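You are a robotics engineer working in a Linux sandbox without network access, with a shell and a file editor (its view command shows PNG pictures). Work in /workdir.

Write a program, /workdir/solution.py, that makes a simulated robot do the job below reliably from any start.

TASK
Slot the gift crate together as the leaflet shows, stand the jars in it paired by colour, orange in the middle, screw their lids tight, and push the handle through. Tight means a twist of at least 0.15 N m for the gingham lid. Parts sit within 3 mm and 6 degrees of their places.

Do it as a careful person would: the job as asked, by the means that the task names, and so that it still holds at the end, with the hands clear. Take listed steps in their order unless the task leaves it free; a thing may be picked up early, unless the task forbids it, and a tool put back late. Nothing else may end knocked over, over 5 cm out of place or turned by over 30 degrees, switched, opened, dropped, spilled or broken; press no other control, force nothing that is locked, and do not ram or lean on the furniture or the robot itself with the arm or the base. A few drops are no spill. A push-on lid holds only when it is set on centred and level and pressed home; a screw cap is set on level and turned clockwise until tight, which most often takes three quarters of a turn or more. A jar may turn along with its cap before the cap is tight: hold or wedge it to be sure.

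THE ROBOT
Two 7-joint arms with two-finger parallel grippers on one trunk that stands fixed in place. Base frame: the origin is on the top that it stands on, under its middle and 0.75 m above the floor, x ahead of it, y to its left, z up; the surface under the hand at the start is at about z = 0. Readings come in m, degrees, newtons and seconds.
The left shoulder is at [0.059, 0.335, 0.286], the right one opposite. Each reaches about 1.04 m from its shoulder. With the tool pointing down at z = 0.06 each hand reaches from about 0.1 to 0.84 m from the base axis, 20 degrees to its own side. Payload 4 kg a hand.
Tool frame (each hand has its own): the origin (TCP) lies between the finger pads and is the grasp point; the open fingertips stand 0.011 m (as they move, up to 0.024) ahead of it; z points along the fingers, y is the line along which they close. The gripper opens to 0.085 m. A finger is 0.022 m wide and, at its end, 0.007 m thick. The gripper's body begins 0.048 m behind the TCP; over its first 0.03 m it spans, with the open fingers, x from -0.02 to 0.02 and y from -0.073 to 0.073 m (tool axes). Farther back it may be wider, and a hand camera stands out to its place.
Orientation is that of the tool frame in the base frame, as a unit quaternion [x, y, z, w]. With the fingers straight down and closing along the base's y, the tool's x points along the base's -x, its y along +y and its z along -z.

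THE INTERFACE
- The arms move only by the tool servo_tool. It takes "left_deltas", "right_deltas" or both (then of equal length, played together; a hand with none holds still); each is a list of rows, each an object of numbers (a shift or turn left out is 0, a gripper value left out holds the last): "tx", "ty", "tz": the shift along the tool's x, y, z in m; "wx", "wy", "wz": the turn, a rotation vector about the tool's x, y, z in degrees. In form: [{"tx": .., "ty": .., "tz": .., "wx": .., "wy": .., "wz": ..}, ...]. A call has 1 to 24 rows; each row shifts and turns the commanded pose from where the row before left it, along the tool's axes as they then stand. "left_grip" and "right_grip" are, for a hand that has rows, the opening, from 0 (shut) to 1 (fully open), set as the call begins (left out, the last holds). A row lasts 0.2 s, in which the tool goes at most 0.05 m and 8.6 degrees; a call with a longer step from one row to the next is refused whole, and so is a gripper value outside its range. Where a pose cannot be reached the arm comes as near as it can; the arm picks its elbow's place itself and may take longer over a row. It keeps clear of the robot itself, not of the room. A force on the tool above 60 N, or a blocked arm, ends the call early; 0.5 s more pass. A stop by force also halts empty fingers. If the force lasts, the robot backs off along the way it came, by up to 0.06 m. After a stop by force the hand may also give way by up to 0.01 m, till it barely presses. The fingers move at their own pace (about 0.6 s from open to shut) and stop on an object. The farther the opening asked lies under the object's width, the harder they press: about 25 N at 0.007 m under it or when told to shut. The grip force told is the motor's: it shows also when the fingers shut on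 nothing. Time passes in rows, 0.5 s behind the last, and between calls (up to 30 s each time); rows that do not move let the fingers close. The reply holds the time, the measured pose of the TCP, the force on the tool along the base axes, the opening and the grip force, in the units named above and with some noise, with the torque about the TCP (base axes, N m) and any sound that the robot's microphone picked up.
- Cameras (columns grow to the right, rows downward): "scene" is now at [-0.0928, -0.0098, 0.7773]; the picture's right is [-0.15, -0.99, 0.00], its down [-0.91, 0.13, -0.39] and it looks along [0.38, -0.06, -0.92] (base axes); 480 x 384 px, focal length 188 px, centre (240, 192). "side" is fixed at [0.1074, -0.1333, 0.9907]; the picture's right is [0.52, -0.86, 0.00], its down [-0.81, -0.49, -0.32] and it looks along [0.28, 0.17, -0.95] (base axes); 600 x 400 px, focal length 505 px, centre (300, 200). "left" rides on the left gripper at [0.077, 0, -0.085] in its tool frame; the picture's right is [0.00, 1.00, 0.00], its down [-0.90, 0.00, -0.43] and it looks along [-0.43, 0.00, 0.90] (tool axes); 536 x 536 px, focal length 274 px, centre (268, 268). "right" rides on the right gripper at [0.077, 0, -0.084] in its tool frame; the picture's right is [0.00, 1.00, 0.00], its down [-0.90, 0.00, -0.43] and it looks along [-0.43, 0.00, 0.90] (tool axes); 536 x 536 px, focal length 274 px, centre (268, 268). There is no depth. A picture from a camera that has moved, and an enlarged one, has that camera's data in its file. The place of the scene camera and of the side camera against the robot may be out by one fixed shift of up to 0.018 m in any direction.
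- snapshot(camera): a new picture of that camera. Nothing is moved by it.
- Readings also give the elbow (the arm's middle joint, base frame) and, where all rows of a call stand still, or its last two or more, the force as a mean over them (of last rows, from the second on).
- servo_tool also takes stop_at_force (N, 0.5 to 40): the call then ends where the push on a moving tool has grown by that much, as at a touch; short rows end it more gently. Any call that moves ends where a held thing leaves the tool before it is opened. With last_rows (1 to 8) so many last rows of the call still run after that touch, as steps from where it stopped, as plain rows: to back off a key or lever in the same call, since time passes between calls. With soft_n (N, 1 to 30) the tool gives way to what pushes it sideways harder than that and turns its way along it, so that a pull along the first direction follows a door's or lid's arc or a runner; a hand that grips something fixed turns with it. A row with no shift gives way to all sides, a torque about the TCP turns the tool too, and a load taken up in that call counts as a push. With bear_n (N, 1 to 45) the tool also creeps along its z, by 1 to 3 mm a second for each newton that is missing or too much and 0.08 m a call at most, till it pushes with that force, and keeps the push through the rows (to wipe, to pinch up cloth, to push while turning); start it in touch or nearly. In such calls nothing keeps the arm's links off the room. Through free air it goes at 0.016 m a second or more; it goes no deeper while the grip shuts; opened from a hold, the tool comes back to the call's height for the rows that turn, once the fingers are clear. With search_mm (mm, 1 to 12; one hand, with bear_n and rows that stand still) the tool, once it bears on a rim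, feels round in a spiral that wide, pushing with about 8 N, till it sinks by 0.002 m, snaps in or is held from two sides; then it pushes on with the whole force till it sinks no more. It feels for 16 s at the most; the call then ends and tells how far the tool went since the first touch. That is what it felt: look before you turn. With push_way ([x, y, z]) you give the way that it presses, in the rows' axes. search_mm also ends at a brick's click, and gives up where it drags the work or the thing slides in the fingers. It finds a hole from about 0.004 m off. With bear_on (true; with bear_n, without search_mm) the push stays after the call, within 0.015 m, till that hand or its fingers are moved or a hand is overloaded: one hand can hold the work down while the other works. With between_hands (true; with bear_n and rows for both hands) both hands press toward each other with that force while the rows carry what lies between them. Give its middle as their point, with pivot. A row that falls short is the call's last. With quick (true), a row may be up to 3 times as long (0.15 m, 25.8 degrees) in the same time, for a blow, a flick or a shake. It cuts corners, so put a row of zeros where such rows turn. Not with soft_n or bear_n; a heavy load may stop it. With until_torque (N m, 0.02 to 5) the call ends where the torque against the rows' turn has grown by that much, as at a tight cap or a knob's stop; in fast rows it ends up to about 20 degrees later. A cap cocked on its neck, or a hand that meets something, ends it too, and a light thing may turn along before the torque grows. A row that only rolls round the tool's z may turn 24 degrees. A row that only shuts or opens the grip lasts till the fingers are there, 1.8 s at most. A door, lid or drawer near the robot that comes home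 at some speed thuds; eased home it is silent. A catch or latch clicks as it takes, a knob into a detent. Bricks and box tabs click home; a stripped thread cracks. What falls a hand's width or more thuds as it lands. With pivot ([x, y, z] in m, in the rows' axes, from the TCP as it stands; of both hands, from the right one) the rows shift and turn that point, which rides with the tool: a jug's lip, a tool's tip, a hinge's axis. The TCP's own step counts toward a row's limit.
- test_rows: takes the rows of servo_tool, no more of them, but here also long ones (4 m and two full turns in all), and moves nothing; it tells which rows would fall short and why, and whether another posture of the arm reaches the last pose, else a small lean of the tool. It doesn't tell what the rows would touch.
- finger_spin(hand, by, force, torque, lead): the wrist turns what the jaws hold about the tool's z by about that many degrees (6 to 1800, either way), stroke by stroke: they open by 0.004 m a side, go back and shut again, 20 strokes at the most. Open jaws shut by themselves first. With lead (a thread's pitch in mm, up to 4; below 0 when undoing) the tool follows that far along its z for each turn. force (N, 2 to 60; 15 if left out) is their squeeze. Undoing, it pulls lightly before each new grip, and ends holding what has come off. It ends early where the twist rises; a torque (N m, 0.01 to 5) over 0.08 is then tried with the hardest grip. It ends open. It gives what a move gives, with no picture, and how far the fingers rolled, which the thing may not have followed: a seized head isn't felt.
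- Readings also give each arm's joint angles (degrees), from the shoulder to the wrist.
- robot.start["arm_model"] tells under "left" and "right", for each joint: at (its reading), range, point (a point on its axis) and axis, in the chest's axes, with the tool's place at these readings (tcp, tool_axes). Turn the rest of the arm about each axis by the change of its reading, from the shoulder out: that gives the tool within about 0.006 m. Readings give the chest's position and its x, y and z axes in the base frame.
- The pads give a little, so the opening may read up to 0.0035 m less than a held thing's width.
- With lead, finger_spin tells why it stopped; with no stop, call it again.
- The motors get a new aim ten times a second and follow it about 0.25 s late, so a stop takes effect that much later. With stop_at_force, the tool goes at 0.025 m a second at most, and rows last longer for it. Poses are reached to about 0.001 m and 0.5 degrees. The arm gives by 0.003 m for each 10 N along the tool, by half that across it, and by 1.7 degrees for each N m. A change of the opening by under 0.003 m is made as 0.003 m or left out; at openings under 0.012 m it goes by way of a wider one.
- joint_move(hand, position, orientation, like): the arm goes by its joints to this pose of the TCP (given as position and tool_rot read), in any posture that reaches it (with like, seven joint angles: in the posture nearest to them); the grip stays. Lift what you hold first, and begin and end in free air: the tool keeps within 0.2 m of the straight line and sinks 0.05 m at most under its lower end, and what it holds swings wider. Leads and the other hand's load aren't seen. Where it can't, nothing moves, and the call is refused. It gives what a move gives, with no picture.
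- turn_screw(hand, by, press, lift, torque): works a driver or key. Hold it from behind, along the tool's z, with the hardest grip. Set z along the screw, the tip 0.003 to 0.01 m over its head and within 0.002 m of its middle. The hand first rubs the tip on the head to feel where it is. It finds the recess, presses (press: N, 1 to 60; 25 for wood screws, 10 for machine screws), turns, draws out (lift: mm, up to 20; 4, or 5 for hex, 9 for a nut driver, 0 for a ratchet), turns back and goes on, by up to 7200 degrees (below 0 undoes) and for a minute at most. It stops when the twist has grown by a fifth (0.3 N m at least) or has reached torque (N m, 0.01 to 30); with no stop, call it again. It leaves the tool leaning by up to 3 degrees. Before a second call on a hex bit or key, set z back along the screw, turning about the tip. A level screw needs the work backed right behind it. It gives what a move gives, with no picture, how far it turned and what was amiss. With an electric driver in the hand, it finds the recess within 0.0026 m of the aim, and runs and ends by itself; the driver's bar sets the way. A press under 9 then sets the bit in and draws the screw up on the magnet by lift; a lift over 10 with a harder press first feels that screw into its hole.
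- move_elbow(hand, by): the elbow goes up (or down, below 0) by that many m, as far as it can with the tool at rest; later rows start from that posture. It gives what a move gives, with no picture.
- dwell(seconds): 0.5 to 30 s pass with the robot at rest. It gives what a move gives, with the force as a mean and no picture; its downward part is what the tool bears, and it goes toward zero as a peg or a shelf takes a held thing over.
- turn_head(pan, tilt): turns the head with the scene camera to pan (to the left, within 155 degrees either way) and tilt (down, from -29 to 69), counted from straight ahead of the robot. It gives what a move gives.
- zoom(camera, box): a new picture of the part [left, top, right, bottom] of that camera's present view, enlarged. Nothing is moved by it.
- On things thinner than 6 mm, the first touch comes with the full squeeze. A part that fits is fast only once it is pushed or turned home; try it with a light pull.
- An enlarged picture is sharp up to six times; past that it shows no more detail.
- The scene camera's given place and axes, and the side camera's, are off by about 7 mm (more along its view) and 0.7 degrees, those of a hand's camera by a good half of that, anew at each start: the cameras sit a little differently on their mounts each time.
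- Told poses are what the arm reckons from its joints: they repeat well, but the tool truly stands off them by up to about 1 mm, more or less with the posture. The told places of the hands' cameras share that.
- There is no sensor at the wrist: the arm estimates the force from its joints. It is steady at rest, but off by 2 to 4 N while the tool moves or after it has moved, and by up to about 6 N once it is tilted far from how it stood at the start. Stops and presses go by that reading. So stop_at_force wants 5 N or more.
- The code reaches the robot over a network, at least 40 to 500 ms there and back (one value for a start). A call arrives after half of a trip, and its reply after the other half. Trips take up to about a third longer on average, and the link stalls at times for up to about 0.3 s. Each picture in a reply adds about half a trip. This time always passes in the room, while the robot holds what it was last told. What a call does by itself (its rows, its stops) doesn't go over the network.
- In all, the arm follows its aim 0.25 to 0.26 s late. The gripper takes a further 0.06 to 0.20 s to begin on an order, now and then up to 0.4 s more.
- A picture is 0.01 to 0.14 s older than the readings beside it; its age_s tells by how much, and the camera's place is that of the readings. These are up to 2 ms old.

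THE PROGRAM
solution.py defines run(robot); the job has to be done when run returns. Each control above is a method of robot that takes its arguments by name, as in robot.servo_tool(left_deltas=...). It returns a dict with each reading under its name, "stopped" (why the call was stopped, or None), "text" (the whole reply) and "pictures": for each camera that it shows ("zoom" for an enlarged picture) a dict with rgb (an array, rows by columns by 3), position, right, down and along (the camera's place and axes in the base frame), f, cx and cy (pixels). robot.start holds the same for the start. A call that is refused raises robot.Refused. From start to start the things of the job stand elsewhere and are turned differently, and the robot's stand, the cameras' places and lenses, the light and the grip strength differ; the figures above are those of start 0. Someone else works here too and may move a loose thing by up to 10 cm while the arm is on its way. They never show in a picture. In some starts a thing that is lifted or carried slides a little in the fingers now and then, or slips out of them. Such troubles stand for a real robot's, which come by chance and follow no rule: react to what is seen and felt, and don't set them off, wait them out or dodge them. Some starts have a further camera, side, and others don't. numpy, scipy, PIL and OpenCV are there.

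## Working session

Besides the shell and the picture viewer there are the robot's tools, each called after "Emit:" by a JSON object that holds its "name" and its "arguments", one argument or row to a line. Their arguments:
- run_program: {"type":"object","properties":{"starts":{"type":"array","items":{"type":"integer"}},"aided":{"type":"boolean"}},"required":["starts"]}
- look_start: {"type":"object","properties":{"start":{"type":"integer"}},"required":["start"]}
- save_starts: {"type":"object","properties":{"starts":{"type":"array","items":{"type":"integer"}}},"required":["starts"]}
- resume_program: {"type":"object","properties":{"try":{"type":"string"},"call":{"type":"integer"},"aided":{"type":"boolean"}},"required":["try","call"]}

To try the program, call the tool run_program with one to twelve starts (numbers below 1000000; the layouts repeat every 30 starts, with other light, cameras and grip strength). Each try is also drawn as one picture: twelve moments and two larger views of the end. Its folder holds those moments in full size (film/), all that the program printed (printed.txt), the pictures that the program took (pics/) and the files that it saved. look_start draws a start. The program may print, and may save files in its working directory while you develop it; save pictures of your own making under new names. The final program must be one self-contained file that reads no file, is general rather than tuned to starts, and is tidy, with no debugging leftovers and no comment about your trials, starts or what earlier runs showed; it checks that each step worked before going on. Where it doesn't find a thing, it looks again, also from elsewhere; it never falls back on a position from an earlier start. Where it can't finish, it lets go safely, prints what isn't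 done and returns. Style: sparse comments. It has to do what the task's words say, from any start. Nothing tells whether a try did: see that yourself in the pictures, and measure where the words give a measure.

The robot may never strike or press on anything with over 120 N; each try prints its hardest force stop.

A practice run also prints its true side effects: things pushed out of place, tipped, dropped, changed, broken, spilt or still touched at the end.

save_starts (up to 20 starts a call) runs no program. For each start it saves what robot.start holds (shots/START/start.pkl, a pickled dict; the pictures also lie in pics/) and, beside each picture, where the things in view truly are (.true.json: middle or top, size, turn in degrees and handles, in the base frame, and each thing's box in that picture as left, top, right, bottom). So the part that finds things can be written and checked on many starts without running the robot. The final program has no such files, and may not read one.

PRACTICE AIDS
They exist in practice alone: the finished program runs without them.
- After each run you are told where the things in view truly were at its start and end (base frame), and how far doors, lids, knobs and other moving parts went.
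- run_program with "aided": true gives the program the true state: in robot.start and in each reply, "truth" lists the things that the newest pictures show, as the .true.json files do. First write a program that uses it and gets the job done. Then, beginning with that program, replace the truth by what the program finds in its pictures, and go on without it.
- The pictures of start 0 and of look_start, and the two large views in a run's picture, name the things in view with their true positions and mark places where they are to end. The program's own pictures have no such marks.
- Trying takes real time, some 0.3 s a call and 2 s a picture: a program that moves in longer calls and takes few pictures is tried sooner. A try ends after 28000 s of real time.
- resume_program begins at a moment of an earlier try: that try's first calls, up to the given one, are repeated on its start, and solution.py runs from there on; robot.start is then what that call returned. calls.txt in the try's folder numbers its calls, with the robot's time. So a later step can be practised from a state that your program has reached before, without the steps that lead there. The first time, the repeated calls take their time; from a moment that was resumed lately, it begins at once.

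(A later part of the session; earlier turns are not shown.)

```bash
cd /workdir && sed -n 1,420p src/f_job.py
```

```text
# ---------------------------------------------------------------- the job

class Step:
    """A part's seat in the crate's frame and the way there: offsets x, y, z in mm and a yaw. The first is for looking."""

    def __init__(self, name, model, place, yaw=0, via=(), jam=None):
        self.name, self.model, self.via, self.jam = name, model, np.array(via, float), jam
        self.seat = pose(np.multiply(place, MM), rot('z', yaw))
        self.thing, self.turned, self.stalls, self.done = None, 0.0, 0, False


def leaflet_steps():
    cells = [(x, y, jam) for y, jam in ((56, 'cherry'), (0, 'apricot'), (-56, 'grape')) for x in (28, -28)]
    return [*(Step('end', END, (0, y, 73), 0, [(0, 0, 28, 0)]) for y in (-84, 84)),
            *(Step('side', SIDE, (x, 0, 40), 90, [(0, 0, 50, 0)]) for x in (-56, 56)),
            Step('long divider', LONG, (0, 0, 36), 90, [(0, 0, 52, 35), (0, 0, 42, 22), (0, 0, 6, 20), (0, 0, 6, 0)]),
            *(Step('short divider', SHORT, (0, y, 36), 0, [(0, 0, 50, 0)]) for y in (-28, 28)),
            *(Step(jam + ' jar', JAR, (x, y, 47), 0, [(0, -y / 5, 64, 0), (0, 0, 58, 0)], jam) for x, y, jam in cells),
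            *(Step(jam + ' lid', LID, (x, y, 73.5), 0, [(0, -y / 5, 35, 0), (0, 0, 14, 0)]) for x, y, jam in cells),
            Step('handle', HANDLE, (0, 0, 121))]


class Strokes:
    """A hand that turns a lid on its jar, stroke by stroke between two yaws, and follows the lid by its checks."""

    def __init__(self, room, arm, step, low, high):
        self.room, self.arm, self.step, self.lid, self.low, self.high = room, arm, step, step.thing, low, high

    def above(self, yaw, rise):
        return np.r_[self.lid.place + UP * (tip_reach(LID_WIDTH) + rise), yaw, 0, 0]

    def rise(self, angle):
        """How the lid moves along the thread when it turns anticlockwise by an angle."""
        turned = self.step.turned
        return UP * LEAD / 360 * (min(turned, THREAD) - min(turned - angle, THREAD)) * (not self.step.stalls)

    def follow(self, expected):
        """See how far the lid has turned."""
        view, near = self.arm.look(free=False), self.room.nearby(LID, self.lid.T, [self.lid])
        angle = weave(view, self.lid.T @ pose(R=rot('z', expected)), near)
        if angle is None or not -3.5 * MM < self.arm.opening - LID_WIDTH < 2 * MM:
            raise Trouble('the lid is not between the fingers')
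        went = expected + angle
        self.lid.seat = shifted(self.lid.seat, self.rise(went), rot('z', went))
        self.lid.T, self.step.turned = self.room.frame @ self.lid.seat, self.step.turned - went
        return went

    def take_hold(self, yaw):
        self.arm.move(self.above(yaw, 0.045), self.above(yaw, 0.02), step=0.02, opening=LID_WIDTH + 0.009)
        if self.arm.feel(self.above(yaw, 0)) and self.arm.tool[2, 3] > self.above(yaw, 1 * MM)[2]:
            raise Trouble('the fingers do not get round the lid')
        self.arm.shut()

    def leave(self):
        self.arm.let_go(LID_RELEASE)
        self.arm.move(*[self.arm.backed(0.045)] * 3, step=0.02)

    def stroke(self, by):
        """Turn anticlockwise by so many degrees at most. Returns how far the fingers and the lid went."""
        arm = self.arm
        first, last = (self.low, self.high) if by > 0 else (self.high, self.low)
        if abs(last - arm.stance[3]) < min(abs(by), 6):
            arm.let_go(LID_RELEASE)
            arm.move(*[np.r_[arm.stance[:3], first, 0, 0]] * 2)
            arm.shut()
        by = np.sign(by) * min(abs(by), abs(last - arm.stance[3]))
        arm.move(*[arm.stance + np.r_[self.rise(by), by, 0, 0]] * 3, turn=5)
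        went = self.follow(by / 2)
        trace('stroke', by, went, self.step.turned, arm.opening, 'twist', arm.twist); compare('stroke', self.lid)  # dbg
        return by, went

    def turn(self, by):
        for _ in range(12):
            by -= self.stroke(by)[1]
            if abs(by) < 2:
                return

    def twist(self):
        """The twist on the lid, measured as what the reading loses when the fingers open."""
        holding = self.arm.twist
        self.arm.let_go(LID_RELEASE)
        twist = holding - self.arm.twist
        trace('twist', twist)  # dbg
        self.arm.shut()
        return twist

    def screw(self):
        """Turn clockwise, near the end in short turns, till the twist is well over what counts as tight."""
        step, lag, firmest = self.step, 0.0, 0.0
        for _ in range(45):
            moved, went = self.stroke(-7 if lag else -max(THREAD + 19 - step.turned, 7))
            lag = lag + went - moved if went - moved > 2.5 else 0.0
            if lag > 4 or step.turned > THREAD + 22:
                firmest = max(firmest, self.twist())
            if firmest > TIGHT + 0.08 or lag > 24:
                break
        else:
            raise Trouble('the lid does not get tight')
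        if step.turned < THREAD - 30:
            self.turn(step.turned + 30)
            self.arm.move(self.arm.backed(5 * MM), step=0.005)
            self.arm.feel(self.arm.backed(-7 * MM), force=5.5)
            step.turned, self.lid.seat[2, 3] = 0.0, step.seat[2, 3]
            raise Trouble('the lid was cocked on its neck')
        if firmest < TIGHT + 0.02:
            raise Trouble('the fingers slip before the lid is tight')
        step.stalls += 1


class Threading:
    """A hand that holds the handle by one end and feeds it through both holes, while the other hand sights its tip."""

    def __init__(self, job, arm, seat):
        self.job, self.room, self.arm, self.handle, self.seat = job, job.room, arm, arm.held, seat
        self.tip = np.array([0, 0, -np.sign(arm.grasp.G[2, 3]) * HANDLE.height / 2])
        self.way = unit(seat[:3, :3] @ self.tip)
        self.near, self.far = sorted((step.thing for step in job.steps if step.model is END), key=lambda end: end.seat[:3, 3] @ self.way)

    def stance(self, short, rise=0.0):
        return self.arm.stance_for(self.room.frame @ shifted(self.seat, UP * rise - self.way * short) @ inverse(self.arm.in_hand))

    def depth(self, end):
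        """How far the tip is past the face by which it enters an end."""
        return (apply(self.handle.T, self.tip) - end.place) @ self.room.frame[:3, :3] @ self.way + END.thickness / 2

    def ahead(self, distance):
        return self.arm.stance + np.r_[unit(self.handle.T[:3, :3] @ self.tip) * distance, 0, 0, 0]

    def hole_in(self, view, end):
        T, score = best_fit(END, end.T, [view], (3, 3, 3, 2, 0.5, 0.5), self.room.others(end), end.T[:3, :3], 0.7)
        trace('end', score, (apply(T, END.hole) - apply(end.T, END.hole)) * 1000)  # dbg
        if score < 0.45:
            raise Trouble('the crate\'s end is not to be seen')
        return apply(T, END.hole)

    def watch(self, end, turn=0):
        """Bring the free hand over an end, on the side of it that is nearer or, with a turn, on the other."""
        free = self.arm.other
        yaws = sorted(heading(self.room.frame[:3, 0]) + np.array([0, 180]), key=lambda yaw: abs(wrap(yaw - free.stance[3] - turn)))
        return self.job.view_of(free, apply(end.T, END.hole), yaws, 0.19, -5, -8)

    def sight(self, end):
        """Note how the handle lies against this end's hole, as seen from both sides."""
        views = []
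        for turn in (0, 180):
            view = self.watch(end, turn)
            view.move(pose(apply(end.T, END.hole) - self.hole_in(view, end)))
            views.append(view)
        before = self.handle.T
        T, score = best_fit(HANDLE, before, views, (2, 2, 3, 1.6, 1.6, 0), self.room.others(self.handle), before[:3, :3], 0.7)
        trace('tip', score, (apply(T, self.tip) - apply(before, self.tip)) * 1000); compare('handle', Thing(HANDLE, T))  # dbg
        if score < 0.4:
            raise Trouble('the handle is not to be seen')
        self.handle.T, self.arm.in_hand = T, inverse(self.arm.tool) @ T

    def aim_at(self, end):
        """Set the tip before the hole; for the far one by swinging the handle about the near one."""
        for _ in range(4):
            self.sight(end)
            tip, pivot, hole = apply(self.handle.T, self.tip), apply(self.near.T, END.hole), apply(end.T, END.hole)
            if end is self.near:
                goal, miss = self.stance(0.18), np.cross(hole - tip, self.room.frame[:3, 1])
            else:
                turn = np.cross(unit(tip - pivot), unit(hole - pivot))
                goal = self.arm.stance_for(pose(pivot, spin(turn)) @ pose(-pivot) @ frame_of(self.ahead(-3.5 * MM - self.depth(end))))
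                miss = turn * 0.16
            self.arm.move(goal, goal, goal, step=0.005)
            trace('miss', miss * 1000, self.depth(end))  # dbg
            if np.linalg.norm(miss) < 1 * MM:
                return

    def enter(self, end):
        """Push the tip through an end. If it catches, the force rises or the end gives way."""
        for _ in range(4):
            self.aim_at(end)
            before = self.hole_in(self.arm.other.look(), end)
            caught = self.arm.feel(self.ahead(8 * MM - self.depth(end)), force=6)
            view = self.arm.other.look()
            self.job.find_crate(view)
            pushed = np.linalg.norm(self.hole_in(view, end) - before)
            trace('entered', caught, pushed, self.depth(end)); compare('entered', self.handle)  # dbg
            if not caught and pushed < 3 * MM:
                return
            self.arm.move(self.ahead(-8 * MM - self.depth(end)), step=0.005)
        raise Trouble('the handle catches')

    def pass_holes(self):
        self.job.find_crate(self.watch(self.near))
        self.enter(self.near)
        self.watch(self.far)
        if self.arm.feel(self.ahead(-8 * MM - self.depth(self.far)), force=10):
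            raise Trouble('the handle sticks')
        self.enter(self.far)
        self.job.park(self.arm.other)

    def draw_out(self):
        free = self.arm.other
        free.attempt(free.backed(0.06))
        if self.arm.holds():
            self.arm.attempt(self.ahead(-max(self.depth(self.near) + 0.02, 0)), step=0.01)
        self.job.park(free)


class Job:
    def __init__(self, robot):
        self.robot = robot
        self.arms = left, right = Arm(robot, 'left'), Arm(robot, 'right')
        left.other, right.other = right, left
        self.steps, self.room, self.failures, self.lost, self.searches = leaflet_steps(), None, [], None, 0

    def work(self):
        if not restore(self):  # dbg
            self.get_bearings()  # dedent
        for step in self.steps:
            if step.done: continue  # dbg
            checkpoint(self, step)  # dbg
            self.carry_out(step)
        checkpoint(self, None)  # dbg
        self.inspect()

    # Moving about

    def clearance(self, arm, stance, opening=None, but=()):
        tool = frame_of(stance)
        moving = [(hand(arm.opening if opening is None else opening), tool)]
        moving += [(arm.held.model, tool @ arm.in_hand)] if arm.held and arm.held not in but else []
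        around = self.room.others(arm.held, *but) + [(thing.model, thing.T) for thing in self.room.fixtures]
        around.append((hand(arm.other.opening), arm.other.tool))
        return min(gap(*one, *other, 0.02) for one in moving for other in around)

    def travel(self, arm, goal, opening=None):
        """Go to a stance, by way of the parking place if the arm has to be unwound."""
        why = None if arm.wound_up() else arm.attempt(*self.route(arm, goal, opening), opening=opening)
        if arm.wound_up():
            arm.attempt(*self.route(arm, arm.park, opening), opening=opening)
            arm.unwind()
            why = arm.attempt(*self.route(arm, goal, opening))
        if why == 'out of reach':
            arm.raise_elbow()
            why = arm.attempt(*self.route(arm, goal, opening))
        arm.check(why)

    def route(self, arm, goal, opening):
        """The way to a stance, as high up as it takes to pass everything."""
        start, widest = arm.stance, max(arm.opening, opening or 0)

        def through(stances):
            stances = arm.line(stances, 0.04, 8.4)[1:-1]
            return arm.line([*(arm.eased(stance) if min(np.abs(stance - end)[:3].max() for end in (start, goal)) > 0.02 else stance
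                               for stance in stances), goal], 0.04, 8.4)[1:]

        path = through(arm.arc(start, goal))
        if self.room:
            need = max(0.9 * min(self.clearance(arm, stance, widest) for stance in (start, goal)), 6 * MM)
            for height in np.arange(max(start[2], goal[2]), 0.42, 0.025):
                if all(self.clearance(arm, stance, widest) > need for stance in path):
                    break
                up, over = (np.r_[stance[:2], height, stance[3:]] for stance in (start, goal))
                path = through([up, up, *arm.arc(up, over), over, goal])
        return [*path, goal]

    def park(self, arm):
        if not arm.parked():
            self.travel(arm, arm.park)

    def hover(self, arm, goal, opening):
        """The nearest free stance from which the hand can go straight to the goal."""
        stances = [arm.backed(distance, goal) for distance in np.arange(0.06, 0.2, 0.015)]
        return next((stance for stance in stances if self.clearance(arm, stance, opening) > 0.012), stances[-1])

    def vantage(self, arm, target, yaws, distance=0.2, pitch=0, high=15):
        for lean, extra in ((0, 0), (0, 0.04), (20, 0), (0, 0.08), (-15, 0.04), (20, 0.08), (0, 0.14), (35, 0.08)):
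            for yaw in yaws:
                stance = arm.aim(target, distance + extra, yaw, pitch + lean, high)
                if arm.reaches(stance) and not arm.cramped(stance) and (not self.room or self.clearance(arm, stance) > 0.018):
                    return stance
        return None

    def view_of(self, arm, target, yaws, distance=0.2, pitch=0, high=15):
        stance = self.vantage(arm, target, yaws, distance, pitch, high)
        if stance is None:
            raise Trouble('no place to look from')
        self.travel(arm, stance)
        return arm.look()

    # Looking round

    def get_bearings(self):
        for arm in self.arms:
            self.travel(arm, arm.park, 0.085)
        views, base = [], self.spot_base()
        for arm in self.arms:
            self.park(arm.other)
            own = []
            for turn in (0, 35):
                for yaw, pitch, beside in ((10, 0, -0.09), (10, 0, 0.09), (90, 0, 0), (170, 15, 0.09), (170, -15, -0.09), (250, 0, 0)):
                    yaw = arm.side * (yaw - turn)
                    own.append(self.view_of(arm, base[:3, 3] + rot('z', yaw)[:, 1] * beside * arm.side, [yaw], 0.28, pitch))
                found, score = calibrate(own, base)
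                trace('calibrated', arm.name, score, found[:3, 3], arm.mount.error[:3, 3])  # dbg
                if score > 0.7:
                    break
                base = self.spot_base(arm)
            else:
                raise Trouble(f'the {arm.name} camera could not be calibrated')
            base = found
            views += own + self.scan(arm, base[:3, 3], 0)
        self.room = Room(views, base)
        self.take_stock(views)

    def spot_base(self, arm=None):
        arm = arm or self.arms[0]
        for x, y, yaw in ((0.32, 0, 90), (0.32, 0, 180), (0.42, 0.1, 10), (0.3, -0.1, 140)):
            view = self.view_of(arm, np.array([x, y, MAT]), [arm.side * yaw], 0.34)
            base, score = find_base(view, (x, y), (0.25, 0.25))
            if score > 0.65:
                return base
        raise Trouble('the crate\'s base is not to be seen')

    def scan(self, arm, middle, turn):
        """Pictures of this arm's half of the table."""
        sights = ((0.19, 0.08, 200, 0), (0.16, 0.25, 180, 10), (-0.04, 0.27, 180, -5), (0.08, 0.27, 90, 10), (0.02, 0.3, 20, -10))
        views = []
        for x, y, yaw, pitch in sights:
            stance = arm.eased(arm.aim(np.array([middle[0] + x, middle[1] + y * arm.side, MAT]), 0.34, (yaw + turn) * arm.side, pitch))
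            if arm.reaches(stance):
                self.travel(arm, stance, 0.085)
                views.append(arm.look())
        return views

    def take_stock(self, views):
        """Add the things that the room lacks, and return doubtful finds. A part of a long plate can pass for a shorter one."""
        kinds, doubts = [END, SIDE, HANDLE, LONG, SHORT, JAR, LID], []
        for thorough, (rank, model) in product((False, True), enumerate(kinds)):
            missing = sum(step.model is model for step in self.steps) - sum(thing.model is model for thing in self.room.things)
            if missing and not (thorough and model in (END, JAR, LID)):
                shorter = [thing for thing in self.room.things if thing.seat is None and thing.model in kinds[rank + 1:5]]
                found = self.room.search(model, views, missing, but=shorter, thorough=thorough)
                sure = [thing for thing in found[:missing] if thing.score > SURE]
                doubts = [thing for thing in doubts if thing.model is not model] + found[len(sure):]
                self.room.things = [thing for thing in self.room.things if thing not in shorter or not any(map(thing.overlaps, sure))] + sure
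        trace('stock', [(t.model.name, t.jam, t.place.round(3), round(t.score, 2)) for t in self.room.things if t.seat is None])  # dbg
        return doubts

    def look_about(self, place, turn, distance=0.28):
        """Pictures of a place from several sides."""
        arm = self.arms[int(place[1] < 0)]
        self.park(arm.other)
        target = np.r_[place[:2], MAT]
        stances = [self.vantage(arm, target, [arm.side * (yaw + turn)], distance) for yaw in (30, 120, 210)]
        views = []
        for stance in (stance for stance in stances if stance is not None):
            self.travel(arm, stance, 0.085)
            views.append(arm.look())
        return views

    def find(self, step):
        """The loose things that suit a step; looks for them if none is known."""
        def suited(things):
            return [thing for thing in things if thing.model is step.model and thing.jam == step.jam and thing.seat is None]

        if self.lost is not None:
            place, self.lost = self.lost, None
            self.take_stock(self.look_about(place, 0))
        if not suited(self.room.things):
            turn, self.searches = (0, 45, -45, 20)[self.searches % 4], self.searches + 1
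            views = self.look_about(self.room.frame[:3, 3], turn)
            for arm in self.arms:
                self.park(arm.other)
                views += self.scan(arm, self.room.frame[:3, 3], turn)
            for doubt in suited(self.take_stock(views)):
                if not suited(self.room.things):
                    self.take_stock(self.look_about(doubt.place, turn, 0.21))
        if not suited(self.room.things):
            raise Trouble(f'no {step.name} is to be found')
        return suited(self.room.things)

    def find_crate(self, view):
        if not self.room.track_crate([view]):
            raise Trouble('the crate is not where it was')

    # Taking

    def goals(self, step):
        if step.model is HANDLE:
            return [self.room.frame @ step.seat @ pose([0, -way * 0.011, 0], rot('z', -90 * way) @ rot('y', -90)) @ pose(R=turn)
                    for way in (1, -1) for turn in (np.eye(3), rot('x', 180))]
        return [self.room.frame @ step.seat @ pose(R=turn) for turn in step.model.turns]

    def plan(self, step, thing, views=(), before=None):
        for _ in range(6):
            arm, grasp = Planner(self.room, thing, self.goals(step), views, self.failures, before).choose(self.arms)
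            self.park(arm.other)
            goal = arm.stance_for(thing.T @ grasp.G)
            hover = self.hover(arm, goal, grasp.entry)
            if arm.can_follow([*self.route(arm, hover, grasp.entry), goal]):
                return arm, grasp, hover
            self.failures.append((arm, frame_of(goal)))
        raise Trouble(f'the {step.name} is out of reach')

    def fetch(self, step, attempt):
        """Take a part for this step, looking at it closely first."""
        thing = min(self.find(step), key=lambda thing: thing.tries + (thing.score < 0.62))
        thing.tries += 1
        arm, grasp, hover = self.plan(step, thing)
        views = []
        for _ in range(7):
            if not views or views[-1].mount is not arm.mount:
                views = [self.view_of(arm, thing.place, hover[3] + np.r_[np.roll([70, -70, 110, -110, 35, -35], -attempt), 0])]
            elif len(views) > 1 and close_to(frame_of(hover), frame_of(arm.stance), 0.02, 16):
                break
            else:
                self.travel(arm, hover, grasp.entry)
                views.append(arm.look())
            before = thing.T
            if not self.room.track(thing, views[-3:]):
                self.lost = thing.place
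                raise Trouble(f'the {step.name} is not where it was')
```

```bash
cd /workdir && sed -n 421,820p src/f_job.py; cat src/z_debug.py
```

```text
            compare('seen', thing)  # dbg
            if not close_to(before, thing.T, 0.012, 180):
                views = views[-1:]
            self.check_neighbours(thing, views)
            arm, grasp, hover = self.plan(step, thing, views, (arm, frame_of(hover)))
        else:
            raise Trouble(f'the {step.name} was not seen well enough')
        self.travel(arm, hover, grasp.entry)
        self.grip(arm, thing, grasp)
        arm.move(arm.backed(0.03), step=0.01)
        arm.move(self.hover(arm, arm.backed(-0.03), grasp.width))
        return arm

    def check_neighbours(self, thing, views):
        for other in list(self.room.things):
            if other.seat is None and other is not thing and np.linalg.norm(other.place - thing.place) < 0.16:
                if views[-1].sees(apply(other.T, other.model.corners), self.room.others(other)).mean() > 0.85 and len(views) == 1:
                    if not self.room.track(other, views):
                        trace('lost neighbour', other.model.name, other.place)  # dbg

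    def grip(self, arm, thing, grasp):
        """Come in along the fingers and shut them on the thing."""
        goal, start = arm.stance_for(thing.T @ grasp.G), arm.stance
        blocked = arm.feel(goal) and np.linalg.norm(arm.tool[:3, 3] - goal[:3]) > 1.5 * MM
        if not blocked:
            in_hand = inverse(grasp.G)
            in_hand[[0, 2], 3] = (inverse(arm.tool) @ thing.T)[[0, 2], 3]
            arm.shut()
            trace('grip', thing.model.name, arm.opening, grasp.width)  # dbg
            if -3.5 * MM < arm.opening - grasp.width < 2 * MM:
                arm.held, arm.grasp, arm.in_hand = thing, grasp, in_hand
                return
            arm.let_go(grasp.entry)
        self.failures.append((arm, frame_of(goal)))
        arm.move(start, step=0.015)
        raise Trouble(f'the {thing.model.name} was not gripped')

    def check_grip(self, arm, view):
        """See how the thing sits in the fingers. Returns False if it may have slid and this camera can't tell how."""
        thing = arm.held
        compare('held before', thing)  # dbg
        free, axes = (3, 0.7, 2, 0.4, 5, 6 if thing.model in (JAR, LID) else 0.4), view.tool[:3, :3]
        if thing.model is LID:
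            T, score = fit_checks(thing.T, [view], free, axes=axes, turns=[0])
        else:
            T, score = best_fit(thing.model, thing.T, [view], free, axes=axes, enough=0.6)
        compare('held %.2f' % score, Thing(thing.model, T))  # dbg
        kept = close_to(T, thing.T, 3 * MM, 5 if thing.model is JAR else 3)
        if score > 0.45 and (thing.model is LID or not kept):
            arm.in_hand, thing.T = inverse(view.tool) @ T, T
        return thing.model is LID or kept and score > 0.3

    def side_vantage(self, arm):
        """The free stance from which the other hand sees most of the held thing's face, or None."""
        thing, free = arm.held, arm.other
        points, around = apply(thing.T, thing.model.corners), self.room.others(thing) + [(hand(arm.opening), arm.tool)]

        def merit(stance):
            eye = apply(frame_of(stance), free.camera[:3, 3])
            hidden = np.any([model.hides(apply(inverse(T), points), apply(inverse(T), eye), 0) for model, T in around], axis=0)
            return (1 - hidden.mean()) * abs(unit(eye - thing.place) @ arm.tool[:3, 1]) * min(free.yaw_room(stance) / 20, 1)

        stances = [free.aim(thing.place - UP * 0.015, distance, free.side * yaw, pitch, 6)
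                   for yaw in range(210, 271, 15) for distance, pitch in ((0.28, -37), (0.28, -45), (0.33, -41))]
        return next((stance for stance in sorted(stances, key=merit, reverse=True) if free.reaches(stance) and not free.cramped(stance)
                     and self.clearance(free, stance) > 0.019 and free.can_follow(self.route(free, stance, None))), None)

    def sight(self, arm, own):
        """Have the free hand look at the held thing from the side, and note how it has slid in the fingers."""
        thing, free, stance = arm.held, arm.other, self.side_vantage(arm)
        trace('side vantage', stance)  # dbg
        if stance is None:
            return
        with suppress(Trouble):
            self.travel(free, stance)
            view = free.look()
            frame = self.room.fit_crate([view])
            if frame is not None:
                view.move(self.room.frame @ inverse(frame))
            play = (4, 0.7, 4, 0.6, 5, 6 if thing.model is JAR else 0.6)
            T, score = max((best_fit(thing.model, shifted(thing.T, -UP * slid * MM), [own, view], play, self.room.others(thing),
                                     arm.tool[:3, :3], 0.6) for slid in (0, 6, 12, 18)), key=lambda found: found[1])
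            compare('sighted %.2f' % score, Thing(thing.model, T))  # dbg
            if score > 0.5:
                arm.in_hand, thing.T = inverse(own.tool) @ T, T
        self.park(free)

    def hand_over(self, giver, planner):
        thing, taker, first = giver.held, giver.other, inverse(giver.in_hand)
        second = planner.partner(giver, giver.grasp, first)[1]
        if second is None:
            self.put_down(giver)
            raise Trouble(f'the {thing.model.name} was set down for a new grip')
        middle, across = unit(first[:3, 2] + second.G[:3, 2]), unit(first[:3, 2] - second.G[:3, 2]) * giver.side
        R = np.array([np.cross(across, middle), -across, -middle])
        T = pose([0.42, 0, 0.24] - R @ (first[:3, 3] + second.G[:3, 3]) / 2, R)
        self.travel(giver, giver.stance_for(T @ first))
        views = []
        for distance in (0.1, 0.06):
            stance = taker.backed(distance, taker.stance_for(thing.T @ second.G))
            if not views:
                stance = taker.aim(thing.place, 0.19, stance[3] - 25 * taker.side)
                stance = stance if self.clearance(taker, stance) > 0.015 else taker.backed(0.06, stance)
            self.travel(taker, stance, second.entry)
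            views.append(taker.look())
            seen = self.room.measure(thing.model, thing.T, views, [thing], 0.72)
            compare('offered %.2f' % seen.score, seen)  # dbg
            if seen.score > 0.5:
                giver.in_hand, thing.T = inverse(giver.tool) @ seen.T, seen.T
        taker.move(taker.backed(0.055, taker.stance_for(thing.T @ second.G)))
        self.grip(taker, thing, second)
        giver.let_go(giver.grasp.release)
        giver.move(giver.backed(0.08), step=0.015)
        self.park(giver)
        return taker

    def put_down(self, arm):
        """Set what the hand holds on a bare part of the mat, on the face that is lowest."""
        thing = arm.held
        if thing is None:
            return
        self.park(arm.other)
        middle = self.room.frame[:3, 3] + [0.06, 0.22 * arm.side, MAT]
        views = [self.view_of(arm, middle, arm.side * (yaw + np.array([0, 30, -30])), 0.32) for yaw in (60, 150)]
        self.check_grip(arm, views[-1])
        goals = self.room.resting_places(thing, views, middle)
        goal = Planner(self.room, thing, goals, steepest=60).placing(arm, arm.grasp, True, inverse(arm.in_hand))[1]
        if goal is None:
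            raise Trouble(f'no room to set the {thing.model.name} down')
        stance = arm.stance_for(goal @ inverse(arm.in_hand))
        self.travel(arm, stance + np.r_[UP * 0.03, 0, 0, 0])
        arm.feel(stance - np.r_[UP * 0.002, 0, 0, 0], force=5.5)
        arm.let_go(arm.grasp.entry)
        arm.move(self.hover(arm, arm.stance, arm.opening), step=0.02)

    # Putting in

    def carry_out(self, step):
        self.failures = []
        for attempt in range(7):
            try:
                if attempt:
                    self.regroup(attempt)
                if step.thing is None:
                    arm = next((arm for arm in self.arms if arm.held), None) or self.fetch(step, attempt)
                    (self.thread_handle if step.model is HANDLE else self.fit_part)(arm, step)
                if step.model is LID:
                    self.tighten(step)
                elif step.model is HANDLE:
                    self.centre_handle(step)
                step.done = True
                return
            except (Trouble, self.robot.Refused) as trouble:
                print(f'{step.name}: {trouble}')
                trace('TROUBLE', trouble)  # dbg
                self.rise()
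        raise Trouble(f'the {step.name} would not go in')

    def rise(self):
        """After a mishap: draw both hands up, and forget a thing that has left the fingers."""
        for arm in self.arms:
            if arm.held and not arm.holds():
                self.lost = arm.held.place
                self.room.things.remove(arm.held)
                arm.held = None
            if arm.stance[2] < 0.25:
                if not arm.held:
                    arm.attempt(arm.stance, arm.stance, opening=max(arm.asked, arm.opening + 6 * MM * (arm.asked == 0)))
                arm.attempt(arm.backed(0.05), step=0.015)
                arm.attempt(np.r_[arm.stance[:2], max(arm.stance[2], 0.25), arm.stance[3:]], step=0.025)

    def regroup(self, attempt):
        """Have a free hand find the crate again from high up."""
        arm = min(self.arms, key=lambda arm: (arm.held is not None, arm.parked()))
        self.park(arm.other)
        self.find_crate(self.view_of(arm, self.room.frame[:3, 3], arm.side * (np.array([40, 90, 0]) + 30 * attempt), 0.36, high=5))
        if arm.other.held:
            self.park(arm)

    def fit_part(self, arm, step):
        """Put the held thing in its seat, let go and check it."""
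        thing = arm.held
        planner = Planner(self.room, thing, self.goals(step))
        if planner.placing(arm, arm.grasp, True, inverse(arm.in_hand))[1] is None:
            arm = self.hand_over(arm, planner)
        goal = planner.placing(arm, arm.grasp, True, inverse(arm.in_hand))[1]
        if goal is None:
            raise Trouble(f'no room for the hand at the {step.name}\'s seat')
        seat = inverse(self.room.frame) @ goal
        self.lower(arm, step, seat)
        arm.let_go(arm.grasp.release)
        arm.move(self.hover(arm, arm.stance, arm.opening), step=0.02)
        if not self.sits_in(arm, thing, seat):
            raise Trouble(f'the {step.name} is not in its place')
        self.adopt(step, thing)

    def adopt(self, step, thing):
        """Note that a thing is now part of the crate."""
        step.thing = thing
        if step.model is LID:
            step.turned = -wrap(heading(self.jar_under(step).seat[:3, 0]), 90)
        self.room.seat(thing, thing.T if step.model in (JAR, LID) else self.room.frame @ step.seat, step.seat[2, 3])

    def lower(self, arm, step, seat):
        """Bring the held thing over its seat, look, and set it in; where it catches, look again and try beside."""
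        def stance(offset):
            return arm.stance_for(self.room.frame @ shifted(seat, offset[:3] * MM, rot('z', offset[3])) @ inverse(arm.in_hand))

        def look(rise, doubt=False):
            self.travel(arm, stance(step.via[0] + [0, 0, rise, 0]))
            view = arm.look()
            doubt |= not self.check_grip(arm, view)
            self.find_crate(view)
            if doubt:
                self.sight(arm, view)
            return view

        for attempt, (x, y) in enumerate(((0, 0), (0, 0), (1.5, 0), (-1.5, 0), (0, 1.5), (0, -1.5))):
            if step.model is LID:
                view = look(55)
                look(0)
                self.room.locate_jar(self.jar_under(step), [view], 3, 0)
                compare('jar', self.jar_under(step))  # dbg
                step.seat[:2, 3] = seat[:2, 3] = self.jar_under(step).seat[:2, 3]
            else:
                look(30, attempt > 0 or step.model is not JAR)
                look(0)
            path = [stance(offset + [x, y, 0, 0]) for offset in step.via]
            arm.move(path[0], path[0], step=0.01)
            arm.feel(*path[1:], stance(np.array([x, y, -2.5, 0])), force=5.5 if step.model is LID else 8)
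            short = arm.held.place[2] - (self.room.frame @ seat)[2, 3]
            trace('lowered', x, y, short); compare('lowered', arm.held)  # dbg
            if short < {LID: 2.5, JAR: 9}.get(step.model, 4) * MM:
                return
            arm.move(*[s for s in path[::-1] if s[2] > arm.stance[2]] or [path[0]], step=0.01)
        raise Trouble(f'the {arm.held.model.name} catches')

    def sits_in(self, arm, thing, seat):
        """Measure a part that was let go: a plate from two sides, and any part from more if that leaves doubt."""
        arm.move(arm.stance)
        views = [arm.look()]
        for turn in (70, 110, None):
            self.find_crate(views[-1])
            if len(views) > 1 or not isinstance(thing.model, Plate):
                seen = self.room.measure_seated(thing, views)
                compare('placed %.2f' % seen.score, seen)  # dbg
                if seen.score > 0.5 and close_to(seen.T, self.room.frame @ seat, *{JAR: (4 * MM, 12), LID: (5 * MM, 12)}.get(thing.model, (3 * MM, 6))):
                    thing.T = seen.T
                    return True
            if turn:
                views.append(self.view_of(arm, thing.place, arm.stance[3] + np.array([turn, -turn, 180 - turn, turn - 180]), pitch=8))
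        thing.T = self.room.measure(thing.model, thing.T, views, [thing], 0.72).T
        return False

    # Lids

    def jar_under(self, step):
        return min((s.thing for s in self.steps if s.model is JAR), key=lambda jar: np.linalg.norm(jar.seat[:2, 3] - step.seat[:2, 3]))

    def stroke_range(self, arm, lid, jar):
        """The widest yaws between which the open hand can sweep round a lid with the lid in view."""
        place, top = lid.place + UP * (tip_reach(LID_WIDTH) - 1 * MM), lid.place + UP * LID.height / 2
        around = self.room.nearby(LID, lid.T, [lid, jar], 0.1)

        def fits(yaw):
            tool = pose(place, facing(yaw))
            eye = apply(tool, arm.camera[:3, 3])
            return arm.reaches(np.r_[place, yaw, 0, 0], 0) and all(
                gap(hand(LID_RELEASE), tool, model, T, 1 * MM) > 0.3 * MM
                and not model.hides(apply(inverse(T), [top]), apply(inverse(T), eye), 2 * MM)[0] for model, T in around)

        yaws = heading(place - arm.shoulder) + arm.side * 160 + np.arange(-150, 151, 3)
        spans = np.flatnonzero(np.diff(np.r_[0, [fits(yaw) for yaw in yaws], 0])).reshape(-1, 2)
        trace('spans', arm.name, [(yaws[a].round(), yaws[b - 1].round()) for a, b in spans])  # dbg
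        if not len(spans):
            return 0.0, 0.0
        first, last = max(spans, key=lambda span: min(span[1] - span[0], 23) - abs(span.mean() - 50) / 100)
        middle, half = (yaws[first] + yaws[last - 1]) / 2, min((yaws[last - 1] - yaws[first]) / 2 - 2, 31)
        return middle - half, middle + half

    def view_lid(self, arm, step):
        """Look at a lid on its jar. Returns by how many degrees the jar stands askew in its cell."""
        lid, jar, view = step.thing, self.jar_under(step), arm.look()
        self.find_crate(view)
        seen = self.room.measure_lid(lid, [view])
        compare('lid on %.2f' % seen.score, seen)  # dbg
        if seen.score > 0.6:
            step.turned -= wrap(heading(seen.T[:3, 0]) - heading(lid.T[:3, 0]))
            self.room.seat(lid, seen.T, lid.seat[2, 3])
        self.room.seat(jar, pose(lid.place, jar.T[:3, :3]), jar.seat[2, 3])
        self.room.locate_jar(jar, [view], 1, 24)
        compare('jar skew %.1f threaded %.1f' % (wrap(heading(jar.seat[:3, 0]), 90), step.turned + wrap(heading(jar.seat[:3, 0]), 90)), jar)  # dbg
        return wrap(heading(jar.seat[:3, 0]), 90)

    def tighten(self, step):
        """Screw a lid tight, which wedges its jar in the cell, and then turn the jar square again."""
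        ranges = {arm: self.stroke_range(arm, step.thing, self.jar_under(step)) for arm in self.arms}
        arm = max(self.arms, key=lambda arm: np.ptp(ranges[arm]) + 12 * (not arm.parked()))
        if np.ptp(ranges[arm]) < 18:
            raise Trouble('no room to turn the lid')
        self.park(arm.other)
        strokes = Strokes(self.room, arm, step, *ranges[arm])
        self.travel(arm, strokes.above(strokes.high, 0.045), LID_WIDTH + 0.009)
        for _ in range(5):
            skew = self.view_lid(arm, step)
            if step.stalls < 1 + (step.turned + skew < THREAD - 5):
                strokes.take_hold(strokes.high)
                strokes.screw()
                skew = np.clip(THREAD - 1 - step.turned, -36, -15)
            elif abs(skew) > 4:
                strokes.take_hold(strokes.high if skew > 0 else strokes.low)
            else:
                return
            strokes.turn(-skew)
            strokes.leave()
        raise Trouble('the jar does not stand square')

    # Handle

    def thread_handle(self, arm, step):
        goal = Planner(self.room, arm.held, self.goals(step)).placing(arm, arm.grasp, True, inverse(arm.in_hand))[1]
        if goal is None:
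            raise Trouble('no room to push the handle in')
        threading = Threading(self, arm, inverse(self.room.frame) @ goal)
        self.travel(arm, threading.stance(0.2, 0.05))
        self.check_grip(arm, arm.look())
        self.travel(arm, threading.stance(0.188))
        try:
            threading.pass_holes()
        except Trouble:
            threading.draw_out()
            raise
        step.thing, arm.held.seat = arm.held, threading.seat
        arm.let_go(arm.grasp.entry)
        arm.move(self.hover(arm, arm.stance, arm.opening), step=0.02)

    def centre_handle(self, step):
        """Slide the handle, by the end that stands out, till it stands out alike at both ends."""
        handle = step.thing
        arm = next((arm for arm in self.arms if not arm.parked()), self.arms[1])
        self.park(arm.other)
        for _ in range(5):
            yaw = heading(self.room.frame[:3, 0])
            view = self.view_of(arm, (self.room.frame @ step.seat)[:3, 3], [yaw, yaw + 180], 0.2, -10, 5)
            self.find_crate(view)
            ends = self.room.nearby(HANDLE, handle.T, [handle])
            T, score = best_fit(HANDLE, handle.T, [view], (1, 1, 4, 0.5, 0.5, 0), ends, handle.T[:3, :3], 0.85)
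            compare('handle in %.2f' % score, Thing(HANDLE, T))  # dbg
            if score < 0.5:
                raise Trouble('the handle is not seen in its holes')
            offset = handle.seat[1, 3] = apply(inverse(self.room.frame), T[:3, 3])[1]
            if abs(offset) < 1.2 * MM:
                return
            side = np.sign(offset) if abs(offset) > 4 * MM else arm.side
            if side != arm.side:
                self.park(arm)
                arm = arm.other
                self.find_crate(self.view_of(arm, handle.place, [yaw, yaw + 180], 0.2, -10, 5))
            start, goal = (arm.stance_for(self.room.frame @ step.seat @ pose([0, side * 0.1025 + y, tip_reach(0.012) - 0.009], facing(90 * side)))
                           for y in (side * max(side * offset, 0), side * max(-side * offset, 0)))
            self.travel(arm, arm.backed(0.05, start), 0.026)
            if not arm.feel(start):
                arm.shut()
                arm.feel(goal, force=10)
                handle.seat[1, 3] = 0
            arm.let_go(0.026)
            arm.move(arm.backed(0.05), step=0.02)
        raise Trouble('the handle does not stay in the middle')

    # The end

    def inspect(self):
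        views = self.look_about(self.room.frame[:3, 3], 0)
        self.room.track_crate(views)
        for step in self.steps:
            seen = self.room.measure(step.model, step.thing.T, views, [step.thing])
            compare('final %.2f' % seen.score, seen)  # dbg

    def withdraw(self):
        """Put down what is held and take both hands away."""
        for arm in self.arms:
            for act in (self.put_down, self.park):
                with suppress(Trouble, self.robot.Refused):
                    act(arm)


def run(robot):
    job = Job(robot)
    try:
        job.work()
    except (Trouble, robot.Refused) as trouble:
        print('Stopped:', trouble)
    job.withdraw()
    left = [step.name for step in job.steps if not step.done]
    print('Not done: ' + ', '.join(left) if left else 'The crate is packed.')
    finish(job)  # dbg


import builtins, time, pickle, os, resource
cv2.setNumThreads(1)
np.set_printoptions(precision=4, suppress=True, linewidth=200)
STATE = dict(calls=0, truth=[], t=0, looks=[], t0=time.time(), job=None)
MODELS = {m.name: m for m in (BASE, END, SIDE, LONG, SHORT, JAR, LID, HANDLE)}
def fmt(a):
    if isinstance(a, (float, np.floating)): return '%.4g' % a
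    if isinstance(a, np.ndarray) and a.shape == (4, 4): return '%s y%.2f' % ((a[:3, 3] * 1000).round(1), heading(a[:3, 0]))
    if isinstance(a, (tuple, list)): return '(' + ' '.join(map(fmt, a)) + ')'
    return str(a)
def trace(*a):
    with open('log.txt', 'a') as f: builtins.print('%d %.0f' % (STATE['calls'], STATE['t']), *map(fmt, a), file=f)
def heard(reply, why):
    sounds = [l for l in reply['text'].split('\n') if 'sound' in l or 'heard' in l or 'microphone' in l]
    if sounds or why: trace('  ..', (why or '')[:100], sounds or '', [l[:200] for l in reply['text'].split('\n') if 'out of reach' in l] or '')
def drift(arm, path, options):
    with open('drift.txt', 'a') as f: builtins.print(STATE['calls'], arm.name[0], 'H' if arm.held else '-', len(path) - 1, '%.0f' % (1000 * np.linalg.norm(path[0][:3] - path[-1][:3])), list(options), ((arm.measured(arm.stance[3]) - arm.stance) * [1e3, 1e3, 1e3, 1, 1, 1]).round(1), arm.joints.round(), file=f)
def looked(arm, view, reply):
    drift(arm, [arm.stance], {'look': 1})
    STATE['looks'].append(dict(call=STATE['calls'], arm=arm.name, tool=view.tool, opening=view.opening, other=(arm.other.opening, arm.other.tool),
        held=arm.held and (arm.held.model.name, arm.in_hand), truth=reply.get('truth'), things=dump(STATE['job'].room) if STATE['job'].room else None))
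def dump(room):
    return dict(frame=room.frame, things=[(t.model.name, t.T, t.score, t.jam, t.seat) for t in room.things])
def compare(tag, thing):
    c = [t for t in STATE['truth'] if thing.model.name in t['name']]
    if not c: return trace(tag, thing.model.name, thing.T, 'tilt %.1f' % angle_between(thing.T[:3, 2], UP))
    t = min(c, key=lambda t: np.linalg.norm(t['centre'] - thing.place))
    if np.linalg.norm(t['centre'] - thing.place) > 0.03: return trace(tag, thing.model.name, thing.T, 'tilt %.1f' % angle_between(thing.T[:3, 2], UP))
    trace(tag, thing.model.name, 'err', ((thing.place - t['centre']) * 1000).round(1), 'true', np.array(t['centre']), 'yaw %.1f/%s' % (heading(thing.T[:3, 0]), t['yaw']), 'tilt %.1f/%s' % (angle_between(thing.T[:3, 2], UP), t.get('tilt')))
def save(job):
    pickle.dump(dict(looks=STATE['looks'], mounts={a.name: (a.mount.error, a.mount.gain) for a in job.arms}), open('looks.pkl', 'wb'))
def checkpoint(job, step):
    r = job.room; k = job.steps.index(step) if step else len(job.steps)
    trace('=== step', k, step and step.name, 'real %.0f' % (time.time() - STATE['t0']))
    pickle.dump(dict(calls=STATE['calls'], room=dump(r), done=[s.thing and r.things.index(s.thing) for s in job.steps],
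        rest={n: getattr(r, n) for n in ('centre', 'half', 'tray', 'tray_half')}, fixtures=[(f.model.pieces, f.T) for f in r.fixtures],
        arms=[(a.stance, a.mount.error, a.mount.gain, a.camera) for a in job.arms]), open('state%d.pkl' % k, 'wb'))
    save(job)
def restore(job):
    STATE['job'] = job
    if not RESUME: return False
    d = pickle.load(open(RESUME, 'rb')); STATE['calls'] = d['calls']
    r = job.room = Room.__new__(Room); r.__dict__.update(d['rest']); r.frame = d['room']['frame']; r.things = []
    r.fixtures = [Thing(Solid(p), T) for p, T in d['fixtures']]; r.leaflet = r.fixtures[2] if len(r.fixtures) > 2 else None
    for name, T, score, jam, seat in d['room']['things']:
        t = Thing(MODELS[name], T, score); t.jam, t.seat = jam, seat; r.things.append(t)
    for s, k in zip(job.steps, d['done']): s.thing = k and r.things[k]; s.done = bool(k)
    for a, (stance, error, gain, camera) in zip(job.arms, d['arms']):
        a.stance, a.mount.error, a.mount.gain, a.camera, a.looks = stance, error, gain, camera, 1 if '016' in RESUME else 15
    return True
def finish(job):
    save(job); trace('=== end real %.0f' % (time.time() - STATE['t0']), 'cpu %.0f' % time.process_time(), 'MB', resource.getrusage(resource.RUSAGE_SELF).ru_maxrss // 1024)
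class Spy:
    def __init__(self, robot):
        self.robot, self.start, self.Refused = robot, dict(robot.start), robot.Refused
        if RESUME: self.start['pictures'] = pickle.load(open('/workdir/shots/0/start.pkl', 'rb'))['pictures']
    def __getattr__(self, name):
        def call(**k):
            STATE['calls'] += 1
            reply = getattr(self.robot, name)(**k)
            STATE['truth'] = reply.get('truth') or STATE['truth']; STATE['t'] = reply.get('time_s', STATE['t'])
            return reply
        return call
plain_run = run
def run(robot):
    try:
        plain_run(Spy(robot))
    except Exception:
        import traceback; trace(traceback.format_exc()); save(STATE['job']); raise
```

```bash
cd /workdir && for f in runs/03[0-3]*/log.txt runs/02[6-9]*/log.txt; do awk -v f=$f '/=== step/{s=$5; n=$6" "$7} /lowered [-0-9]/{ if (n ~ /lid/) printf "%.1f ", $6*1000}' $f; echo " $f"; done | grep -v '^ ' ; grep -H "slipped out" runs/*/log.txt | cut -c1-150
```

```text
-0.2 -0.4 -0.9 -0.4 -0.3 4.6 -0.6  runs/030_start10/log.txt
4.3 -0.1 -0.5 -0.1 -0.3 -0.1 5.2 -0.1  runs/031_start0/log.txt
3.5 2.0 -0.2 -0.1 4.9 -0.5 -0.8 -0.2  runs/031_start13/log.txt
-0.6 -1.3 -1.0 -0.7 4.5 -1.2  runs/031_start2/log.txt
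0.0 2.9 29.2 28.6 35.9 -0.5 0.1 0.1 0.1 -0.2  runs/031_start3/log.txt
0.2 -0.3 5.0 0.3 4.0 -0.4 -0.2  runs/031_start5/log.txt
-0.3 -0.6 4.6 -0.2  runs/031_start6/log.txt
0.5 0.3 0.3 0.4 -0.1 0.1  runs/031_start8/log.txt
-1.0 -0.1 0.6 5.3 5.2 0.2 0.3 -0.1  runs/031_start9/log.txt
3.3 2.6 3.8 -2.2  runs/032_start2/log.txt
3.6 -0.1 0.3 5.4 0.2 0.2 5.1 -0.2 -0.4  runs/033_start12/log.txt
-0.3 -0.3 -0.1 3.7 4.8 4.9 -0.5 4.7 -0.5 -0.9  runs/033_start15/log.txt
3.9 5.0 5.3 5.2 5.1 -0.2 -0.2 -0.9 0.0 -0.2  runs/033_start16/log.txt
0.5 0.4 0.7 -0.6 0.5 0.2  runs/033_start17/log.txt
0.2 0.5 0.2 0.2 3.9 29.6 36.3 5.5 14.9 23.8 37.0 36.6 36.8 36.1 36.8 36.8 37.0 36.4 37.0 36.4 36.9 37.1 37.5 37.6 36.9 36.8 37.5 36.8 35.6 36.0 32.9 35.4 37.1 37.4 36.2 35.9 36.3 36.1 34.9 36.5 36.0 36.8 36.0 32.9 35.9 35.8  runs/033_start18/log.txt
-0.6 -0.2 -0.5 -0.2 -0.1 -0.7  runs/033_start20/log.txt
3.3 28.6 29.0 28.8 28.9 29.1 28.7 29.0 0.1 0.2 -0.3 -0.2 3.9 29.2 -0.4 4.9 -0.4  runs/033_start21/log.txt
0.8 0.2 0.6 0.4 -0.8 -0.1  runs/033_start4/log.txt
5.2 3.7 3.3 -0.8  runs/027_start13/log.txt
-1.5 -1.1 -0.9  runs/028_start1/log.txt
3.3 -1.9 -1.3 -0.5 3.7 -1.3 -0.7 -1.0  runs/028_start14/log.txt
-1.6 -1.2 -1.0 -0.8 -0.8 -1.8  runs/028_start7/log.txt
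runs/016_start4/log.txt:378 715 TROUBLE the jar slipped out
runs/027_start1/log.txt:246 452 TROUBLE the short divider slipped out
runs/031_start5/log.txt:134 238 TROUBLE the side slipped out
```

```bash
cd /workdir && cat tools/off.py tools/ed.py tools/build.py tools/stock.py; ls runs | tail -70 | tr '\n' ' '; df -h . | tail -1
```

```text
import sys,time; sys.path.insert(0,'tools'); sys.path.insert(0,'.')
import solution as S, det, dev, pickle, numpy as np
from solution import *
from dev import draw, draw_solid, mont, load, truth
S.trace=lambda *a: print(*map(S.fmt,a))
for name in ('View','Mount'): setattr(dev,name,getattr(S,name))
for n in ('find_base','calibrate','Room'): setattr(det,n,getattr(S,n))
class Rb: pass
def survey_job(s):
    views,room=det.setup(f'runs/012_start{s}')
    rb=Rb(); rb.start=pickle.load(open(f'shots/{s%30}/start.pkl','rb'))
    job=Job(rb); job.room=room
    for a in job.arms: a.stance=a.park; a.tool=frame_of(a.park)
    return job,views
def replay(run):
    d=pickle.load(open(run+'/looks.pkl','rb')); mounts={}
    for n,(e,g) in d['mounts'].items(): mounts[n]=S.Mount(); mounts[n].error,mounts[n].gain=e,g
    import glob; out=[]
    files={n:sorted(f for f in glob.glob(f'{run}/pics/*_{n}.png') if not f.endswith(f'/000_{n}.png')) for n in mounts}
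    for n in files: files[n].sort(key=lambda f:int(f.split('/')[-1].split('_')[0]))
    for n in files:
        k=sum(l['arm']==n for l in d['looks']); files[n]=files[n][len(files[n])-k:] if 'end real' in open(run+'/log.txt').read() else files[n]
    for l in d['looks']:
        f=files[l['arm']].pop(0)
        v=S.View(load(f),mounts[l['arm']],l['tool'],l['opening'],[(hand(l['other'][0]),l['other'][1])]); v.info=l; v.file=f; v.call=l['call']; out.append(v)
    return out
class R(Room):
    def __init__(s,d,state=None):
        s.frame=d['frame']; s.things=[]
        if state:
            st=pickle.load(open(state,'rb')); s.__dict__.update(st['rest'])
            s.fixtures=[Thing(Solid(p),T) for p,T in st['fixtures']]; s.leaflet=s.fixtures[2] if len(s.fixtures)>2 else None
        for name,T,score,jam,seat in d['things']:
            t=Thing(S.MODELS[name],T,score); t.jam,t.seat=jam,seat; s.things.append(t)
from PIL import Image
def crop(v,centre,half=45,k=5,marks=()):
    c=np.round(v.project(np.asarray(centre))).astype(int); im=cv2.copyMakeBorder(v.rgb.astype(np.uint8),300,300,300,300,0)
    im=cv2.resize(im[300+c[1]-half:300+c[1]+half,300+c[0]-half:300+c[0]+half],None,fx=k,fy=k,interpolation=cv2.INTER_CUBIC)
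    for pts,col in marks:
        for p in (v.project(pts)-c+half+0.5)*k-0.5: cv2.circle(im,(int(round(p[0])),int(round(p[1]))),1,col,-1)
    return im
def sheet(ims,n=4,path='v/m.png'):
    ims=list(ims); ims+=[ims[0]*0]*(-len(ims)%n)
    Image.fromarray(np.vstack([np.hstack(ims[i:i+n]) for i in range(0,len(ims),n)])).save(path)
def job_at(run, call, state=None):
    """A job with the room as it was at the last look up to this call."""
    import glob
    vs=replay(run); v=[v for v in vs if v.call<=call][-1]
    rb=Rb(); rb.start=pickle.load(open('shots/0/start.pkl','rb'))
    job=Job(rb); job.room=R(v.info['things'], state or run+'/state0.pkl')
    for a in job.arms:
        a.stance=a.park; a.tool=frame_of(a.park); a.mount=next(w.mount for w in vs if w.info['arm']==a.name)
        if a.name==v.info['arm']:
            a.tool=v.tool; a.opening=v.opening; a.stance=a.stance_for(v.tool)
            if v.info['held']:
                a.in_hand=v.info['held'][1]; a.held=min(job.room.things,key=lambda t:np.linalg.norm(t.place-(v.tool@a.in_hand)[:3,3]))
        else: a.opening,a.tool=v.info['other']; a.stance=a.stance_for(a.tool)
    return job,[w for w in vs if w.call<=call]
def sub(f,a,b,n=1):
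    f='/workdir/src/'+f
    s=open(f).read(); assert s.count(a)>=1,(f,a); assert n==0 or s.count(a)==1,('many',f,a); open(f,'w').write(s.replace(a,b))
"""build.py dev [resume state file] | final"""
import sys, glob, re
text=''.join(open(f).read() for f in sorted(glob.glob('/workdir/src/[a-y]_*.py')))
if sys.argv[1]=='dev':
    text+=open('/workdir/src/z_debug.py').read()+'RESUME = %r\n'%(('/workdir/'+sys.argv[2]) if len(sys.argv)>2 else None)
else:
    lines=[l for l in text.split('\n') if not l.endswith('# dbg')]
    text='\n'.join(l[4:-len('  # dedent')] if l.endswith('# dedent') else l for l in lines)
compile(text,'solution.py','exec')
open('/workdir/solution.py','w').write(text); print(len(text.split('\n')),'lines')
"""stock.py run... : take_stock on the survey views of a run"""
from off import *
S.trace=lambda *a: None
for run in sys.argv[1:]:
    s=int(run.split('start')[1]); t0=time.time()
    if '012' in run:
        views,room=det.setup(run)
    else:
        st=pickle.load(open(run+'/state0.pkl','rb')); views=[v for v in replay(run) if v.call<=st['calls']]
        room=R(st['room'],run+'/state0.pkl'); room.things=room.things[:1]
    rb=Rb(); rb.start=pickle.load(open('shots/0/start.pkl','rb')); job=Job(rb); job.room=room
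    doubts=job.take_stock(views); tr=truth(s); out=[]
    for th in room.things[1:]:
        if th.model is not LID:
            d=min(np.linalg.norm(x['centre']-th.place) for x in tr if th.model.name in x['name'])
            if d>0.004 or th.score<0.7: out.append('%s %s %.2f d%.0f'%(th.model.name,th.place.round(3),th.score,d*1000))
    print('==',run,len(room.things)-1,out,'doubts',[(t.model.name,t.place.round(3),round(float(t.score),2)) for t in doubts],'%.0fs'%(time.time()-t0))
007_start4 008_start4 009_start4 010_start4 011_start4 012_start30 012_start31 012_start37 012_start42 012_start43 012_start44 012_start45 012_start49 012_start53 012_start57 013_start4 014_start4 015_start4 016_start4 017_start4 018_start4 019_start4 020_start4 021_start4 022_start4 023_start4 024_start4 025_start4 026_start4 027_start0 027_start1 027_start13 027_start14 027_start7 028_start0 028_start1 028_start13 028_start14 028_start7 029_start1 030_start0 030_start10 030_start11 030_start13 030_start2 030_start3 030_start5 030_start6 030_start8 030_start9 031_start0 031_start11 031_start13 031_start2 031_start3 031_start5 031_start6 031_start8 031_start9 032_start2 033_start1 033_start12 033_start15 033_start16 033_start17 033_start18 033_start20 033_start21 033_start4 033_start41 /dev/vda        252G  5.0G   77G   7% /
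```

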